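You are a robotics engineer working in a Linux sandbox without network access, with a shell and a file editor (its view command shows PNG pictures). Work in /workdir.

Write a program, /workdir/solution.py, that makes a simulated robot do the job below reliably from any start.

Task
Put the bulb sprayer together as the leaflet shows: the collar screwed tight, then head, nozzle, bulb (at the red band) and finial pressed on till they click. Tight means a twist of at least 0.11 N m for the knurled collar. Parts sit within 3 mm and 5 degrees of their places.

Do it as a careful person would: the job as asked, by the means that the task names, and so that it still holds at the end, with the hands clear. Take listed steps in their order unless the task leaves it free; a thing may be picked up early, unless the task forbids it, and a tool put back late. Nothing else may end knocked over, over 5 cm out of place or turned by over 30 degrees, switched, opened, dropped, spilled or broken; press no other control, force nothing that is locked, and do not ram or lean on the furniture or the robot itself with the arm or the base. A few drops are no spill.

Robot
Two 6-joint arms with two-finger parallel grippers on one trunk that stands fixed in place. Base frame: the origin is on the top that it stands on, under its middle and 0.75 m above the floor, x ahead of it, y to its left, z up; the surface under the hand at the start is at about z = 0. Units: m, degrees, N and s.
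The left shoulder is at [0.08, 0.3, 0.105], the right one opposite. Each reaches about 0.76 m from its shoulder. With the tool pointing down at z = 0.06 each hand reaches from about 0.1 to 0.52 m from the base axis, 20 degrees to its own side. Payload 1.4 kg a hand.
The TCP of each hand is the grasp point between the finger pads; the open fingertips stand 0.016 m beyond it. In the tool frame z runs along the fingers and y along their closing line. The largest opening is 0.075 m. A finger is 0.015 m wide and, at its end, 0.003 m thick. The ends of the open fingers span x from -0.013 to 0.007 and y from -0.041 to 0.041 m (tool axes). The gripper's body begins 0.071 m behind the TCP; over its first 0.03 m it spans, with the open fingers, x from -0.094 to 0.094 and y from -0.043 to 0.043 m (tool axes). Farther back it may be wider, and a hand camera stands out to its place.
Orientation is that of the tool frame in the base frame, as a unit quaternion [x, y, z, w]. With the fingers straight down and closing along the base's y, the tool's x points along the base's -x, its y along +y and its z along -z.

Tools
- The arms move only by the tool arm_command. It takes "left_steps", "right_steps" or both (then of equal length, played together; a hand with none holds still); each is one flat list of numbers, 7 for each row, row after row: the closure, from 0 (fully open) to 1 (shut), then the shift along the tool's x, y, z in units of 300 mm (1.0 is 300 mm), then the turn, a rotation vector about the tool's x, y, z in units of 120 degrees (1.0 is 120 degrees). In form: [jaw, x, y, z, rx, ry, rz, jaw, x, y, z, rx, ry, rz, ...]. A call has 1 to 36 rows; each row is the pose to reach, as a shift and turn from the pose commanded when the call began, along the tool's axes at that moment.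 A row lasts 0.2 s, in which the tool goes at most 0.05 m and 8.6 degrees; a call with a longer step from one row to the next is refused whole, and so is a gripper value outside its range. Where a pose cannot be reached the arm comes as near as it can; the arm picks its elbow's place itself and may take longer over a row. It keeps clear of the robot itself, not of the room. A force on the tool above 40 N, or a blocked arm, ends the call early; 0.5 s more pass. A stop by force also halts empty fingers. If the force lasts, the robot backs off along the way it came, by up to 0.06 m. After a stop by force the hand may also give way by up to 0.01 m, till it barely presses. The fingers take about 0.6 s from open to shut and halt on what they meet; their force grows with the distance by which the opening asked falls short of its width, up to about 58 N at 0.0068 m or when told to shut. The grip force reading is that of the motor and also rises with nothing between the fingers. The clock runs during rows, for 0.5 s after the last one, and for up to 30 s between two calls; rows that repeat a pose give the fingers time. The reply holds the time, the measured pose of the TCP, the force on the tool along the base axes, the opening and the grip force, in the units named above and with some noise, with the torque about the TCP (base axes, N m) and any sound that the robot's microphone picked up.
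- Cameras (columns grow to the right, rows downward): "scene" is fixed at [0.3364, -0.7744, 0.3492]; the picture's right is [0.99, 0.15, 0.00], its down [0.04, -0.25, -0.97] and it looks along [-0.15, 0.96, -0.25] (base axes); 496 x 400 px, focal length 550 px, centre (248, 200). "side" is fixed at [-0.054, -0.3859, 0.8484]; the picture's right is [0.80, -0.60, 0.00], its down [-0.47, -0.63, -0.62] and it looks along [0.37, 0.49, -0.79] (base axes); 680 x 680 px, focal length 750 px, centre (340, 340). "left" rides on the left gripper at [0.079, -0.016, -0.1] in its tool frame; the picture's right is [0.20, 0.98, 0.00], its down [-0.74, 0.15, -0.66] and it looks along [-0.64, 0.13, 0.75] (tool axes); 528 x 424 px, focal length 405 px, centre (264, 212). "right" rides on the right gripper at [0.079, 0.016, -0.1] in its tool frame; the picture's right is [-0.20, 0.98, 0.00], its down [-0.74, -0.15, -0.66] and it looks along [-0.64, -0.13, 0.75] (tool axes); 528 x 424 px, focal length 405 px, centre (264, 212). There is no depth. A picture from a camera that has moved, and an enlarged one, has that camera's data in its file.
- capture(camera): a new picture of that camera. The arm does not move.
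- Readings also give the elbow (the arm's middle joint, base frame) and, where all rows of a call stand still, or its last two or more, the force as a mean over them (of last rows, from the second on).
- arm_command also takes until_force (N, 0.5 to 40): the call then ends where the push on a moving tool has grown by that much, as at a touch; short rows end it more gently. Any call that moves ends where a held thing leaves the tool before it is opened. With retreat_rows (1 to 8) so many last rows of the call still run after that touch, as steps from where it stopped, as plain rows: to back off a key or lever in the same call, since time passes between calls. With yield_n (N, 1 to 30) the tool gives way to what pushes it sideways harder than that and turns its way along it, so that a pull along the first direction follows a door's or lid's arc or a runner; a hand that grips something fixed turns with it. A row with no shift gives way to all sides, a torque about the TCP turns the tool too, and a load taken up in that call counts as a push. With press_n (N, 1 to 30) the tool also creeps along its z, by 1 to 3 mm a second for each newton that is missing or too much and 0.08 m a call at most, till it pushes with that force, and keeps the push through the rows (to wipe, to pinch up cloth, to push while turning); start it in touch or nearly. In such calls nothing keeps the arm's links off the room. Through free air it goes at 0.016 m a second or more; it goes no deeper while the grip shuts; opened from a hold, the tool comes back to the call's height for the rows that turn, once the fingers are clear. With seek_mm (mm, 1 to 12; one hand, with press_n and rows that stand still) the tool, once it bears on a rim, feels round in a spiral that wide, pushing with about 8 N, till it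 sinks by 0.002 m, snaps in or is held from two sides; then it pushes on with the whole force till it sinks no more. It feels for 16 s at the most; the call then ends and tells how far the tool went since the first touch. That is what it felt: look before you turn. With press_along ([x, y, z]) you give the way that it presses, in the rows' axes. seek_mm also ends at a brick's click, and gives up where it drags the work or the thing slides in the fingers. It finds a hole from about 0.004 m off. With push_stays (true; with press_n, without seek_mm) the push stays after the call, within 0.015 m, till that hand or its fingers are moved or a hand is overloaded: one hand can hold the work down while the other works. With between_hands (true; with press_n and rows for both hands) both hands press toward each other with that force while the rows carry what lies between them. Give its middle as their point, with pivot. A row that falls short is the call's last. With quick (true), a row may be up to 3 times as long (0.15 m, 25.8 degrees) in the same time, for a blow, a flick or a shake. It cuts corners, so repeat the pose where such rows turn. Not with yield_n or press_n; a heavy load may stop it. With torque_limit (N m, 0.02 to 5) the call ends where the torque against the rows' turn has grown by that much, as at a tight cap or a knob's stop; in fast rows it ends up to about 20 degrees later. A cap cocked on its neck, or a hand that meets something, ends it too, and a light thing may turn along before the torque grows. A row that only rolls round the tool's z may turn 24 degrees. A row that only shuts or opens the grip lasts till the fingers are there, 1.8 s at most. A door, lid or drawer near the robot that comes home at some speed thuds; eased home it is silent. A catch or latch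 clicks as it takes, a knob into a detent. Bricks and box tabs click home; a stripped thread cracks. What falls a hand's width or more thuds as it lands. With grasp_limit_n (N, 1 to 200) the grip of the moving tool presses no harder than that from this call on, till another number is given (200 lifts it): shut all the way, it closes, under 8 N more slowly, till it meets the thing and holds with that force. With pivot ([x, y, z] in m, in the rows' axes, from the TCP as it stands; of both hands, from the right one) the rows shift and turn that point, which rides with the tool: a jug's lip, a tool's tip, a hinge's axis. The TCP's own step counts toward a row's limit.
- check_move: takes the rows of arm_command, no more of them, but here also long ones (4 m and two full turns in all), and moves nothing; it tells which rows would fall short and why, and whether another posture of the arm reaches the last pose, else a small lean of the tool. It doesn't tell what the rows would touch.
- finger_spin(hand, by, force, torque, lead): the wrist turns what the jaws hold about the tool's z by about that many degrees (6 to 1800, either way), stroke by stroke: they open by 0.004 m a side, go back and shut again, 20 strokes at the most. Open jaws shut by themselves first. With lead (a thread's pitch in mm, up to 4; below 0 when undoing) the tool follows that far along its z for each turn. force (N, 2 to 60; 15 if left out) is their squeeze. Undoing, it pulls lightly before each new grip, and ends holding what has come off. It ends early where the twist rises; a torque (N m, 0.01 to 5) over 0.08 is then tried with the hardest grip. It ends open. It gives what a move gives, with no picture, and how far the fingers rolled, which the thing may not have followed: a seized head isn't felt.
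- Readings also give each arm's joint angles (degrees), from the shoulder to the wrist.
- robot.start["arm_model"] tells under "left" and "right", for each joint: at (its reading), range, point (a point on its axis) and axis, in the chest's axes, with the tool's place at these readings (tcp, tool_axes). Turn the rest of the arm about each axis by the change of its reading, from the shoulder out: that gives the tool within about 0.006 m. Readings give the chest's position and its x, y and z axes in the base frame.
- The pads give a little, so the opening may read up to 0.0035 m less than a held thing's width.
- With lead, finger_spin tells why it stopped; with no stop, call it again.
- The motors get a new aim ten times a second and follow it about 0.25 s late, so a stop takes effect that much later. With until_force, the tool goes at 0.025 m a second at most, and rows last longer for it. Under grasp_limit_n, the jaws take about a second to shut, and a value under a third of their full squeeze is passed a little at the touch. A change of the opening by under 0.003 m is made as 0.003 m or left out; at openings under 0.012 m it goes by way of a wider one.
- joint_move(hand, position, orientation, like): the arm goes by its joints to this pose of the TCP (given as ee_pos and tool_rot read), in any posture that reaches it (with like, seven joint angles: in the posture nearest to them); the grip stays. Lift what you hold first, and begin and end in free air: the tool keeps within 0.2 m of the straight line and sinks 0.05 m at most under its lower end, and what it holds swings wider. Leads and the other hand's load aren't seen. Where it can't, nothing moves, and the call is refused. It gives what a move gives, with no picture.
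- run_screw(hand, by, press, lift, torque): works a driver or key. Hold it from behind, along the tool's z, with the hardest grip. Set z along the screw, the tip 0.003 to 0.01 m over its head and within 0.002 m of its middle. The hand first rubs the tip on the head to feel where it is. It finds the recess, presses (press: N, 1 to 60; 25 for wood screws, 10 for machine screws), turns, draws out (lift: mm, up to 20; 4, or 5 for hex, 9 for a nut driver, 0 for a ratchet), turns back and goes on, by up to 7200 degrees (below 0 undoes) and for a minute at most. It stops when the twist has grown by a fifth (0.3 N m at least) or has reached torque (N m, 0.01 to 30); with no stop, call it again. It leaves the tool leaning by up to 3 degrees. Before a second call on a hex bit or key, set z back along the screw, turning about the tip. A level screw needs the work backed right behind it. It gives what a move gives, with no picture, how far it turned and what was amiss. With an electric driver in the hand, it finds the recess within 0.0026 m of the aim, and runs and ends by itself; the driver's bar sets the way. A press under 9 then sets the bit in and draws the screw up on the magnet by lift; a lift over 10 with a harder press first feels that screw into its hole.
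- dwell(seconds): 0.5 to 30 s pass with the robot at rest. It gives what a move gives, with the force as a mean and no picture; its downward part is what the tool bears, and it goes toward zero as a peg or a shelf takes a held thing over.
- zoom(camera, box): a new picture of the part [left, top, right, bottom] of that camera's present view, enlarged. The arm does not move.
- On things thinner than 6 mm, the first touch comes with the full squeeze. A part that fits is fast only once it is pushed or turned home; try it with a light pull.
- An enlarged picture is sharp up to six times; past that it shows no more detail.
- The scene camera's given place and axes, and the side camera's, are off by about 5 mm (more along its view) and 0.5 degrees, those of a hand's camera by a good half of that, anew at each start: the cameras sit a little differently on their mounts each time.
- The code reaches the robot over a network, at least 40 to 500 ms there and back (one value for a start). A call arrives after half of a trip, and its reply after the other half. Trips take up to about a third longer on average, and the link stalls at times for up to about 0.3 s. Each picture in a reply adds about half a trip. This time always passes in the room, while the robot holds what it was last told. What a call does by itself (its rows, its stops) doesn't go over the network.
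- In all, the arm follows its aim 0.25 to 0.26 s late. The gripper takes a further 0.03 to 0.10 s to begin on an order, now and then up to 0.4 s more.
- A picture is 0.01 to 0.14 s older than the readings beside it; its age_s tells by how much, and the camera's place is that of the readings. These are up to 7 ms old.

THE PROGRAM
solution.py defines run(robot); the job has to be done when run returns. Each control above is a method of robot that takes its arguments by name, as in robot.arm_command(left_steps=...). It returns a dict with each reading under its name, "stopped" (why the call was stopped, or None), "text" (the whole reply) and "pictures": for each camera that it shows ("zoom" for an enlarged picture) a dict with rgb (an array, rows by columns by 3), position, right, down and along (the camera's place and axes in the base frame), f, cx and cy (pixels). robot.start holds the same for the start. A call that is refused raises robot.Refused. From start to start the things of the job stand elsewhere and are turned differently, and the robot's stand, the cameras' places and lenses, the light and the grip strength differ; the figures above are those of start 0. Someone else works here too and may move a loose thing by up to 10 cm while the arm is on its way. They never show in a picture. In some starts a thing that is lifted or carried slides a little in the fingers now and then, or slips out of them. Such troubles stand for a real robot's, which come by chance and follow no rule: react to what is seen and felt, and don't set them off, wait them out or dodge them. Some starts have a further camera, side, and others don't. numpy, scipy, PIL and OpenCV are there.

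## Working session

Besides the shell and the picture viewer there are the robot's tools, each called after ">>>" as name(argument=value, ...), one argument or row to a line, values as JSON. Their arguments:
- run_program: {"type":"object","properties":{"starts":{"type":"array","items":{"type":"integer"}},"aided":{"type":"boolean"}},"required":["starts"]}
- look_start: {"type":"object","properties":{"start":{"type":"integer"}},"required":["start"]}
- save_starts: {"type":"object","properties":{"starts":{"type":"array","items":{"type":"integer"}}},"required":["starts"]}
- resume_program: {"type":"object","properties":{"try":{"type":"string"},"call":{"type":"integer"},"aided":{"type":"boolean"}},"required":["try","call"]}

Start 0 reads:
time_s: 0.0
left_ee_pos: [0.3984, 0.2973, 0.1318]
left_tool_rot: [-0.003, 1.0, -0.003, 0.001]
left_ft_force: [-1.7, -0.2, -0.4]
left_ft_torque: [-0.02, 0.0, -0.03]
left_finger_gap: 0.0749
left_gripper_force: 0.1
left_joint angles: [0.3, 24.9, 0.0, 72.5, 82.5, 89.7, 0.5]
left_elbow: [0.191, 0.2989, 0.3439]
right_ee_pos: [0.3984, -0.2978, 0.131]
right_tool_rot: [0.003, 1.0, 0.003, 0.002]
right_ft_force: [-1.8, 1.1, -0.5]
right_ft_torque: [-0.02, 0.0, -0.02]
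right_finger_gap: 0.0749
right_gripper_force: 0.0
right_joint angles: [0.2, 24.8, 0.0, 72.9, 82.1, 89.7, 0.5]
right_elbow: [0.1911, -0.2991, 0.345]
chest position: [-0.0001, 0.0, 0.105]
chest axes: [[1.0, 0.0, 0.0], [0.0, 1.0, 0.0], [0.0, 0.0, 1.0]]
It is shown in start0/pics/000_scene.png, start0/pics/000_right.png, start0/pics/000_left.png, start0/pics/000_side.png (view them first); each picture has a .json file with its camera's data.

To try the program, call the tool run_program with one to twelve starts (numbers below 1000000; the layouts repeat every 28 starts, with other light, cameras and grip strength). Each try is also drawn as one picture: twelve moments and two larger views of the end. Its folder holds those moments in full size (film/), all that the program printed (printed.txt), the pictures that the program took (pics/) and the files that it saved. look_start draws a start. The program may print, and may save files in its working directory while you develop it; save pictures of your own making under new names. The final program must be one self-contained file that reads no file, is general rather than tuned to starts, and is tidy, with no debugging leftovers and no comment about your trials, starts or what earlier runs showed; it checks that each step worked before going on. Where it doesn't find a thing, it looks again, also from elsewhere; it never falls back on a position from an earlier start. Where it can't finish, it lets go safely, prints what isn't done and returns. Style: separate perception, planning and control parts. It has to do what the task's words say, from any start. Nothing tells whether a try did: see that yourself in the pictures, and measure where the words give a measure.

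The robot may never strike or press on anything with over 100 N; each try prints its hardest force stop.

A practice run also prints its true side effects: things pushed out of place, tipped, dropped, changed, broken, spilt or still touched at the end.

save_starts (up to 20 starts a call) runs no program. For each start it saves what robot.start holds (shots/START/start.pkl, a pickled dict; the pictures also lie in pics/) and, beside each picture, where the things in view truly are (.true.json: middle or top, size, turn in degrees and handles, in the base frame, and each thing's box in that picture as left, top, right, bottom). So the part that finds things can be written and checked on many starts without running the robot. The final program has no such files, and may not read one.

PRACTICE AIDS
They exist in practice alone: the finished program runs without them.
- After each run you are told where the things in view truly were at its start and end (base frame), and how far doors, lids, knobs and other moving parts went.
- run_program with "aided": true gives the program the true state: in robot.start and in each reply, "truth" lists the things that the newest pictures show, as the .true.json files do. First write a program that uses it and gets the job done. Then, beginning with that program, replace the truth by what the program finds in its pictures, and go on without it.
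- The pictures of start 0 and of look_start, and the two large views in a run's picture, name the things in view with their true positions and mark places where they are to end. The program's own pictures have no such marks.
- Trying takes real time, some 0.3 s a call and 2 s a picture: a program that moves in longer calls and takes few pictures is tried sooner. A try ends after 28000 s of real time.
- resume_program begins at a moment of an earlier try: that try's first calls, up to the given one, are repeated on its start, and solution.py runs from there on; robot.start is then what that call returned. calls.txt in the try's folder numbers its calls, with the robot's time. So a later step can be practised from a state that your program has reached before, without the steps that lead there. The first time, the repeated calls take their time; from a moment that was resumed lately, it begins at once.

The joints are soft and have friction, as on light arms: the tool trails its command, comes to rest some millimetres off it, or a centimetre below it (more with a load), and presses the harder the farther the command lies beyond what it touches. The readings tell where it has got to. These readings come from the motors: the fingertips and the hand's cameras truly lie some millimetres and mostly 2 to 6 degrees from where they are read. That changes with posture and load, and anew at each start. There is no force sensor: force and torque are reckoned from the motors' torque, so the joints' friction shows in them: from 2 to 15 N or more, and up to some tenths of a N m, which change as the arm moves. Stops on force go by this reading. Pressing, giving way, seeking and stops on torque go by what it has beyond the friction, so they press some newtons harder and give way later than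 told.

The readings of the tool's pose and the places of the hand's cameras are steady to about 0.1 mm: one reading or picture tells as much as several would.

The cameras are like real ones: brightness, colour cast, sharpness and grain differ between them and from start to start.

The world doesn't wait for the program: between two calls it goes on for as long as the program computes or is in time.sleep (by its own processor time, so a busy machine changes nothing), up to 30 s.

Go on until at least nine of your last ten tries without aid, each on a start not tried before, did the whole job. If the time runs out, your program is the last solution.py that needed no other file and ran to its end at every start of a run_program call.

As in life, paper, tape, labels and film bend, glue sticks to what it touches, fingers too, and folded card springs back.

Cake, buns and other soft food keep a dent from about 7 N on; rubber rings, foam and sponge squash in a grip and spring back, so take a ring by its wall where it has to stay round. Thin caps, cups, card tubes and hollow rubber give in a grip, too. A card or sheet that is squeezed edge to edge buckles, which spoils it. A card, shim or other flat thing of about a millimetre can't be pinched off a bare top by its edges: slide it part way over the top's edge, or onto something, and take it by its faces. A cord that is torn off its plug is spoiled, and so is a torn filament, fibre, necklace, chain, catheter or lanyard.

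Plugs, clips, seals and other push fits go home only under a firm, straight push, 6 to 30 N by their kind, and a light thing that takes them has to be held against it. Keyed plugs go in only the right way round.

```bash
cd /workdir; ls -laR . | head -60; for f in start0/pics/*.json; do echo $f; cat $f; echo; done; nproc; free -g; python3 -c "import cv2, numpy, scipy; print(cv2.__version__, numpy.__version__, scipy.__version__)"
```

```text
.:
total 16
drwxr-xr-x  4 agent agent 4096 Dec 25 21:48 .
drwxr-xr-x 22 root  root  4096 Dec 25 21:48 ..
drwxr-xr-x  2 agent agent 4096 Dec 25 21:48 pics
drwxr-xr-x  3 agent agent 4096 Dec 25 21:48 start0

./pics:
total 8
drwxr-xr-x 2 agent agent 4096 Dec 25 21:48 .
drwxr-xr-x 4 agent agent 4096 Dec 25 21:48 ..

./start0:
total 12
drwxr-xr-x 3 agent agent 4096 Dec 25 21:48 .
drwxr-xr-x 4 agent agent 4096 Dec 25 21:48 ..
drwxr-xr-x 2 agent agent 4096 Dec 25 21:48 pics

./start0/pics:
total 1576
drwxr-xr-x 2 agent agent   4096 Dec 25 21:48 .
drwxr-xr-x 3 agent agent   4096 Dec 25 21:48 ..
-rw-r--r-- 1 agent agent    199 Jan  1  1970 000_left.json
-rw-r--r-- 1 agent agent 291368 Jan  1  1970 000_left.png
-rw-r--r-- 1 agent agent    199 Jan  1  1970 000_right.json
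-rw-r--r-- 1 agent agent 247540 Jan  1  1970 000_right.png
-rw-r--r-- 1 agent agent    198 Jan  1  1970 000_scene.json
-rw-r--r-- 1 agent agent 299738 Jan  1  1970 000_scene.png
-rw-r--r-- 1 agent agent    199 Jan  1  1970 000_side.json
-rw-r--r-- 1 agent agent 738590 Jan  1  1970 000_side.png
start0/pics/000_left.json
{"position": [0.3193, 0.2807, 0.2316], "right": [-0.2084, 0.9781, -0.0052], "down": [0.7373, 0.1605, 0.6563], "along": [0.6426, 0.1329, -0.7545], "f": 405.4, "cx": 264.0, "cy": 212.0, "age_s": 0.124}
start0/pics/000_right.json
{"position": [0.3195, -0.2807, 0.2315], "right": [0.2065, 0.9785, 0.0056], "down": [0.7356, -0.159, 0.6585], "along": [0.6452, -0.1318, -0.7526], "f": 405.4, "cx": 264.0, "cy": 212.0, "age_s": 0.132}
start0/pics/000_scene.json
{"position": [0.3364, -0.7744, 0.3492], "right": [0.9882, 0.1534, 0.0], "down": [0.0387, -0.2495, -0.9676], "along": [-0.1484, 0.9562, -0.2525], "f": 549.5, "cx": 248.0, "cy": 200.0, "age_s": 0.118}
start0/pics/000_side.json
{"position": [-0.054, -0.3859, 0.8484], "right": [0.7994, -0.6009, 0.0], "down": [-0.4728, -0.6289, -0.6172], "along": [0.3708, 0.4933, -0.7868], "f": 750.4, "cx": 340.0, "cy": 340.0, "age_s": 0.115}
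2
               total        used        free      shared  buff/cache   available
Mem:               3           0           3           0           0           3
Swap:              0           0           0
4.12.0 2.3.5 1.16.1
```

View /workdir/start0/pics/000_scene.png

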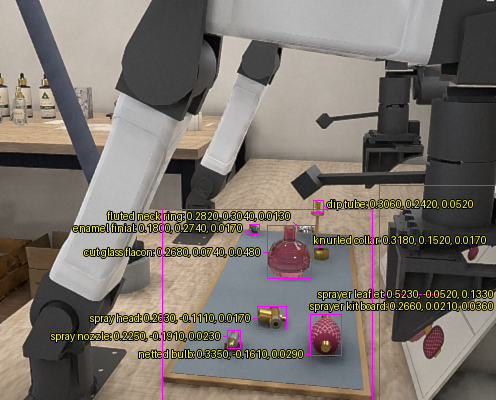

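View /workdir/start0/pics/000_side.png

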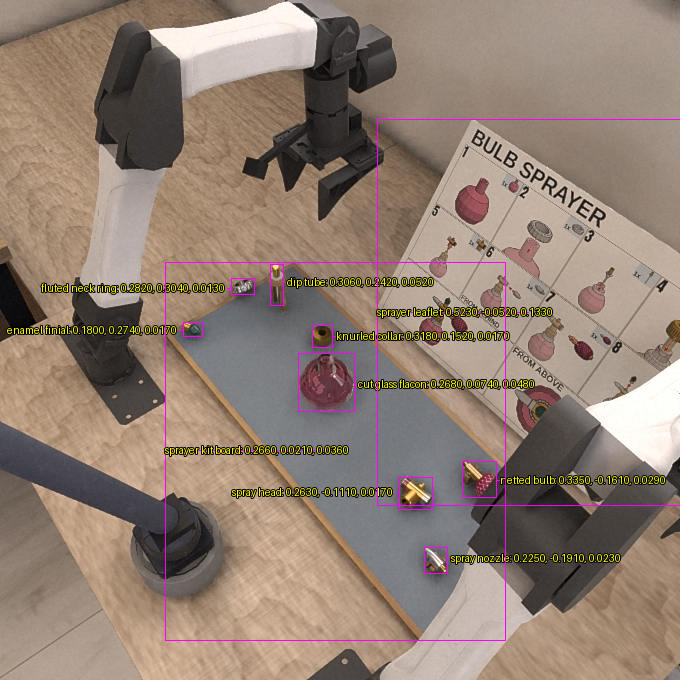

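View /workdir/start0/pics/000_left.png

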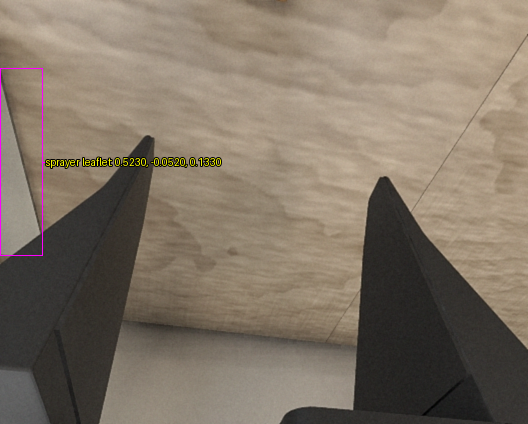

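View /workdir/start0/pics/000_right.png

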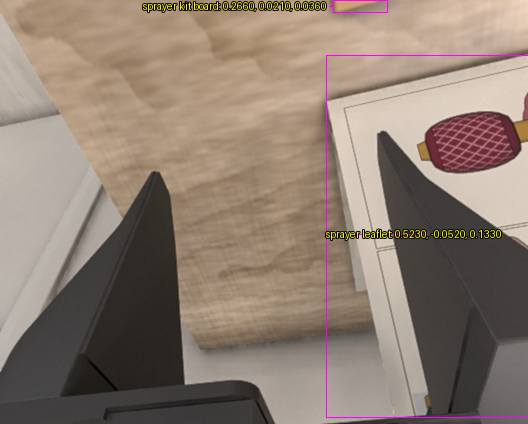

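>>> save_starts(
  starts=[0,1,2,3,4,5,6,7,8,9,10,11,12,13],
)

```text
shots/0: start.pkl, pics/000_scene.true.json, pics/000_right.true.json, pics/000_left.true.json, pics/000_side.true.json
shots/1: start.pkl, pics/000_scene.true.json, pics/000_right.true.json, pics/000_left.true.json, pics/000_side.true.json
shots/2: start.pkl, pics/000_scene.true.json, pics/000_right.true.json, pics/000_left.true.json, pics/000_side.true.json
shots/3: start.pkl, pics/000_scene.true.json, pics/000_right.true.json, pics/000_left.true.json, pics/000_side.true.json
shots/4: start.pkl, pics/000_scene.true.json, pics/000_right.true.json, pics/000_left.true.json, pics/000_side.true.json
shots/5: start.pkl, pics/000_scene.true.json, pics/000_right.true.json, pics/000_left.true.json, pics/000_side.true.json
shots/6: start.pkl, pics/000_scene.true.json, pics/000_right.true.json, pics/000_left.true.json, pics/000_side.true.json
shots/7: start.pkl, pics/000_scene.true.json, pics/000_right.true.json, pics/000_left.true.json, pics/000_side.true.json
shots/8: start.pkl, pics/000_scene.true.json, pics/000_right.true.json, pics/000_left.true.json, pics/000_side.true.json
shots/9: start.pkl, pics/000_scene.true.json, pics/000_right.true.json, pics/000_left.true.json, pics/000_side.true.json
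shots/10: start.pkl, pics/000_scene.true.json, pics/000_right.true.json, pics/000_left.true.json, pics/000_side.true.json
shots/11: start.pkl, pics/000_scene.true.json, pics/000_right.true.json, pics/000_left.true.json, pics/000_side.true.json
shots/12: start.pkl, pics/000_scene.true.json, pics/000_right.true.json, pics/000_left.true.json, pics/000_side.true.json
shots/13: start.pkl, pics/000_scene.true.json, pics/000_right.true.json, pics/000_left.true.json, pics/000_side.true.json
```

```bash
cd /workdir; ls -R shots/0 shots/1; cat shots/0/pics/000_side.true.json; echo; python3 -c "
import pickle
d=pickle.load(open('shots/0/start.pkl','rb'))
for k,v in d.items():
    if k=='pictures':
        for c,p in v.items(): print(c,{a:(b.shape if a=='rgb' else b) for a,b in p.items()})
    else: print(k,':',v)
"
```

```text
shots/0:
pics
start.pkl

shots/0/pics:
000_left.json
000_left.png
000_left.true.json
000_right.json
000_right.png
000_right.true.json
000_scene.json
000_scene.png
000_scene.true.json
000_side.json
000_side.png
000_side.true.json

shots/1:
pics
start.pkl

shots/1/pics:
000_left.json
000_left.png
000_left.true.json
000_right.json
000_right.png
000_right.true.json
000_scene.json
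000_scene.png
000_scene.true.json
000_side.json
000_side.png
000_side.true.json
{"time_s": 0.0, "things": [{"name": "cut glass flacon", "centre": [0.268, 0.074, 0.048], "size": [0.072, 0.068, 0.078], "yaw": -116.0, "tilt": 0, "foot_top_z": [0.009, 0.087], "box": [298, 353, 354, 411]}, {"name": "fluted neck ring", "centre": [0.282, 0.304, 0.013], "size": [0.034, 0.034, 0.01], "yaw": -62.0, "tilt": 35, "foot_top_z": [-0.004, 0.03], "box": [231, 278, 254, 294]}, {"name": "dip tube", "centre": [0.306, 0.242, 0.052], "size": [0.018, 0.018, 0.08], "yaw": -89.0, "tilt": 0, "foot_top_z": [0.012, 0.092], "box": [270, 264, 283, 305]}, {"name": "knurled collar", "centre": [0.318, 0.152, 0.017], "size": [0.028, 0.028, 0.016], "yaw": -89.0, "tilt": 0, "foot_top_z": [0.009, 0.025], "box": [312, 325, 332, 347]}, {"name": "spray head", "centre": [0.263, -0.111, 0.017], "size": [0.038, 0.018, 0.038], "yaw": 100.0, "tilt": 101, "foot_top_z": [0.005, 0.03], "box": [399, 477, 432, 509]}, {"name": "spray nozzle", "centre": [0.225, -0.191, 0.023], "size": [0.013, 0.013, 0.034], "yaw": 167.0, "tilt": 90, "foot_top_z": [0.017, 0.03], "box": [424, 547, 447, 573]}, {"name": "netted bulb", "centre": [0.335, -0.161, 0.029], "size": [0.034, 0.034, 0.083], "yaw": 93.0, "tilt": 90, "foot_top_z": [0.012, 0.046], "box": [462, 461, 496, 497]}, {"name": "enamel finial", "centre": [0.18, 0.274, 0.017], "size": [0.017, 0.017, 0.026], "yaw": -1.0, "tilt": 99, "foot_top_z": [0.005, 0.029], "box": [183, 322, 202, 336]}, {"name": "sprayer leaflet", "centre": [0.523, -0.052, 0.133], "size": [0.42, 0.193, 0.265], "yaw": -88.0, "tilt": 0, "foot_top_z": [0.0, 0.265], "box": [377, 119, 680, 505]}, {"name": "sprayer kit board", "centre": [0.266, 0.021, 0.036], "size": [0.56, 0.23, 0.072], "yaw": -89.0, "tilt": 0, "foot_top_z":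 [0.0, 0.072], "box": [165, 262, 505, 640]}]}
stopped : None
text : time_s: 0.0
left_ee_pos: [0.3984, 0.2973, 0.1318]
left_tool_rot: [-0.003, 1.0, -0.003, 0.001]
left_ft_force: [-1.7, -0.2, -0.4]
left_ft_torque: [-0.02, 0.0, -0.03]
left_finger_gap: 0.0749
left_gripper_force: 0.1
left_joint angles: [0.3, 24.9, 0.0, 72.5, 82.5, 89.7, 0.5]
left_elbow: [0.191, 0.2989, 0.3439]
right_ee_pos: [0.3984, -0.2978, 0.131]
right_tool_rot: [0.003, 1.0, 0.003, 0.002]
right_ft_force: [-1.8, 1.1, -0.5]
right_ft_torque: [-0.02, 0.0, -0.02]
right_finger_gap: 0.0749
right_gripper_force: 0.0
right_joint angles: [0.2, 24.8, 0.0, 72.9, 82.1, 89.7, 0.5]
right_elbow: [0.1911, -0.2991, 0.345]
chest position: [-0.0001, 0.0, 0.105]
chest axes: [[1.0, 0.0, 0.0], [0.0, 1.0, 0.0], [0.0, 0.0, 1.0]]
time_s : 0.0
left_ee_pos : [0.3984, 0.2973, 0.1318]
left_tool_rot : [-0.003, 1.0, -0.003, 0.001]
left_ft_force : [-1.7, -0.2, -0.4]
left_ft_torque : [-0.02, 0.0, -0.03]
left_finger_gap : 0.0749
left_gripper_force : 0.1
left_joint angles : [0.3, 24.9, 0.0, 72.5, 82.5, 89.7, 0.5]
left_elbow : [0.191, 0.2989, 0.3439]
right_ee_pos : [0.3984, -0.2978, 0.131]
right_tool_rot : [0.003, 1.0, 0.003, 0.002]
right_ft_force : [-1.8, 1.1, -0.5]
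right_ft_torque : [-0.02, 0.0, -0.02]
right_finger_gap : 0.0749
right_gripper_force : 0.0
right_joint angles : [0.2, 24.8, 0.0, 72.9, 82.1, 89.7, 0.5]
right_elbow : [0.1911, -0.2991, 0.345]
chest position : [-0.0001, 0.0, 0.105]
chest axes : [[1.0, 0.0, 0.0], [0.0, 1.0, 0.0], [0.0, 0.0, 1.0]]
scene {'position': array([ 0.3364, -0.7744,  0.3492]), 'right': array([0.9882, 0.1534, 0.    ]), 'down': array([ 0.0387, -0.2495, -0.9676]), 'along': array([-0.1484,  0.9562, -0.2525]), 'f': 549.5, 'cx': 248.0, 'cy': 200.0, 'age_s': 0.118, 'rgb': (400, 496, 3)}
right {'position': array([ 0.3195, -0.2807,  0.2315]), 'right': array([0.2065, 0.9785, 0.0056]), 'down': array([ 0.7356, -0.159 ,  0.6585]), 'along': array([ 0.6452, -0.1318, -0.7526]), 'f': 405.4, 'cx': 264.0, 'cy': 212.0, 'age_s': 0.132, 'rgb': (424, 528, 3)}
left {'position': array([0.3193, 0.2807, 0.2316]), 'right': array([-0.2084,  0.9781, -0.0052]), 'down': array([0.7373, 0.1605, 0.6563]), 'along': array([ 0.6426,  0.1329, -0.7545]), 'f': 405.4, 'cx': 264.0, 'cy': 212.0, 'age_s': 0.124, 'rgb': (424, 528, 3)}
side {'position': array([-0.054 , -0.3859,  0.8484]), 'right': array([ 0.7994, -0.6009,  0.    ]), 'down': array([-0.4728, -0.6289, -0.6172]), 'along': array([ 0.3708,  0.4933, -0.7868]), 'f': 750.4, 'cx': 340.0, 'cy': 340.0, 'age_s': 0.115, 'rgb': (680, 680, 3)}
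arm_model : {'left': {'at': [0.26, 24.93, 0.0, 72.51, 82.47, 89.69, 0.55], 'range': [[-148.0, 173.0], [-88.0, 118.0], [0.0, 0.0], [2.0, 175.0], [-88.0, 88.0], [2.0, 178.0], [-118.0, 118.0]], 'point': [[0.06, 0.3, -0.0409], [0.08, 0.2999, 0.0], [0.08, 0.2999, 0.0], [0.1913, 0.2994, 0.2394], [0.442, 0.2982, 0.2672], [0.4816, 0.2981, 0.1933], [0.4421, 0.2981, 0.1579]], 'axis': [[0.0, 0.0, -1.0], [0.0046, 1.0, 0.0], [0.0, 0.0, 0.0], [0.0046, 1.0, 0.0], [0.0046, 1.0, 0.0], [1.0, -0.0046, 0.0016], [-0.0015, 0.0054, 1.0]], 'slides': [False, False, False, False, False, False, False], 'tcp': [0.3983, 0.2971, 0.0269], 'tool_axes': [[-1.0, -0.005, -0.0015], [-0.005, 1.0, -0.0054], [0.0015, -0.0054, -1.0]]}, 'right': {'at': [0.24, 24.81, 0.0, 72.86, 82.09, 89.74, 0.5], 'range': [[-148.0, 173.0], [-88.0, 118.0], [0.0, 0.0], [2.0, 175.0], [-88.0, 88.0], [2.0, 178.0], [-118.0, 118.0]], 'point': [[0.06, -0.3, -0.0409], [0.08, -0.2999, 0.0], [0.08, -0.2999, 0.0], [0.1908, -0.2994, 0.2397], [0.4416, -0.2984, 0.2664], [0.4814, -0.2982, 0.1926], [0.4421, -0.2982, 0.1571]], 'axis': [[0.0, 0.0, 1.0], [-0.0042, 1.0, 0.0], [0.0, 0.0, 0.0], [-0.0042, 1.0, 0.0], [-0.0042, 1.0, 0.0], [-1.0, -0.0042, -0.0043], [0.0043, 0.0045, -1.0]], 'slides': [False, False, False, False, False, False, False], 'tcp': [0.3986, -0.2975, 0.026], 'tool_axes': [[-1.0, 0.0045, -0.0042], [0.0045, 1.0, 0.0045], [0.0043, 0.0045, -1.0]]}}
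```

>>> save_starts(
  starts=[14,15,16,17,18,19,20,21,22,23,24,25,26,27],
)

```text
shots/14: start.pkl, pics/000_scene.true.json, pics/000_right.true.json, pics/000_left.true.json, pics/000_side.true.json
shots/15: start.pkl, pics/000_scene.true.json, pics/000_right.true.json, pics/000_left.true.json, pics/000_side.true.json
shots/16: start.pkl, pics/000_scene.true.json, pics/000_right.true.json, pics/000_left.true.json, pics/000_side.true.json
shots/17: start.pkl, pics/000_scene.true.json, pics/000_right.true.json, pics/000_left.true.json, pics/000_side.true.json
shots/18: start.pkl, pics/000_scene.true.json, pics/000_right.true.json, pics/000_left.true.json, pics/000_side.true.json
shots/19: start.pkl, pics/000_scene.true.json, pics/000_right.true.json, pics/000_left.true.json, pics/000_side.true.json
shots/20: start.pkl, pics/000_scene.true.json, pics/000_right.true.json, pics/000_left.true.json, pics/000_side.true.json
shots/21: start.pkl, pics/000_scene.true.json, pics/000_right.true.json, pics/000_left.true.json, pics/000_side.true.json
shots/22: start.pkl, pics/000_scene.true.json, pics/000_right.true.json, pics/000_left.true.json, pics/000_side.true.json
shots/23: start.pkl, pics/000_scene.true.json, pics/000_right.true.json, pics/000_left.true.json, pics/000_side.true.json
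shots/24: start.pkl, pics/000_scene.true.json, pics/000_right.true.json, pics/000_left.true.json, pics/000_side.true.json
shots/25: start.pkl, pics/000_scene.true.json, pics/000_right.true.json, pics/000_left.true.json, pics/000_side.true.json
shots/26: start.pkl, pics/000_scene.true.json, pics/000_right.true.json, pics/000_left.true.json, pics/000_side.true.json
shots/27: start.pkl, pics/000_scene.true.json, pics/000_right.true.json, pics/000_left.true.json, pics/000_side.true.json
```

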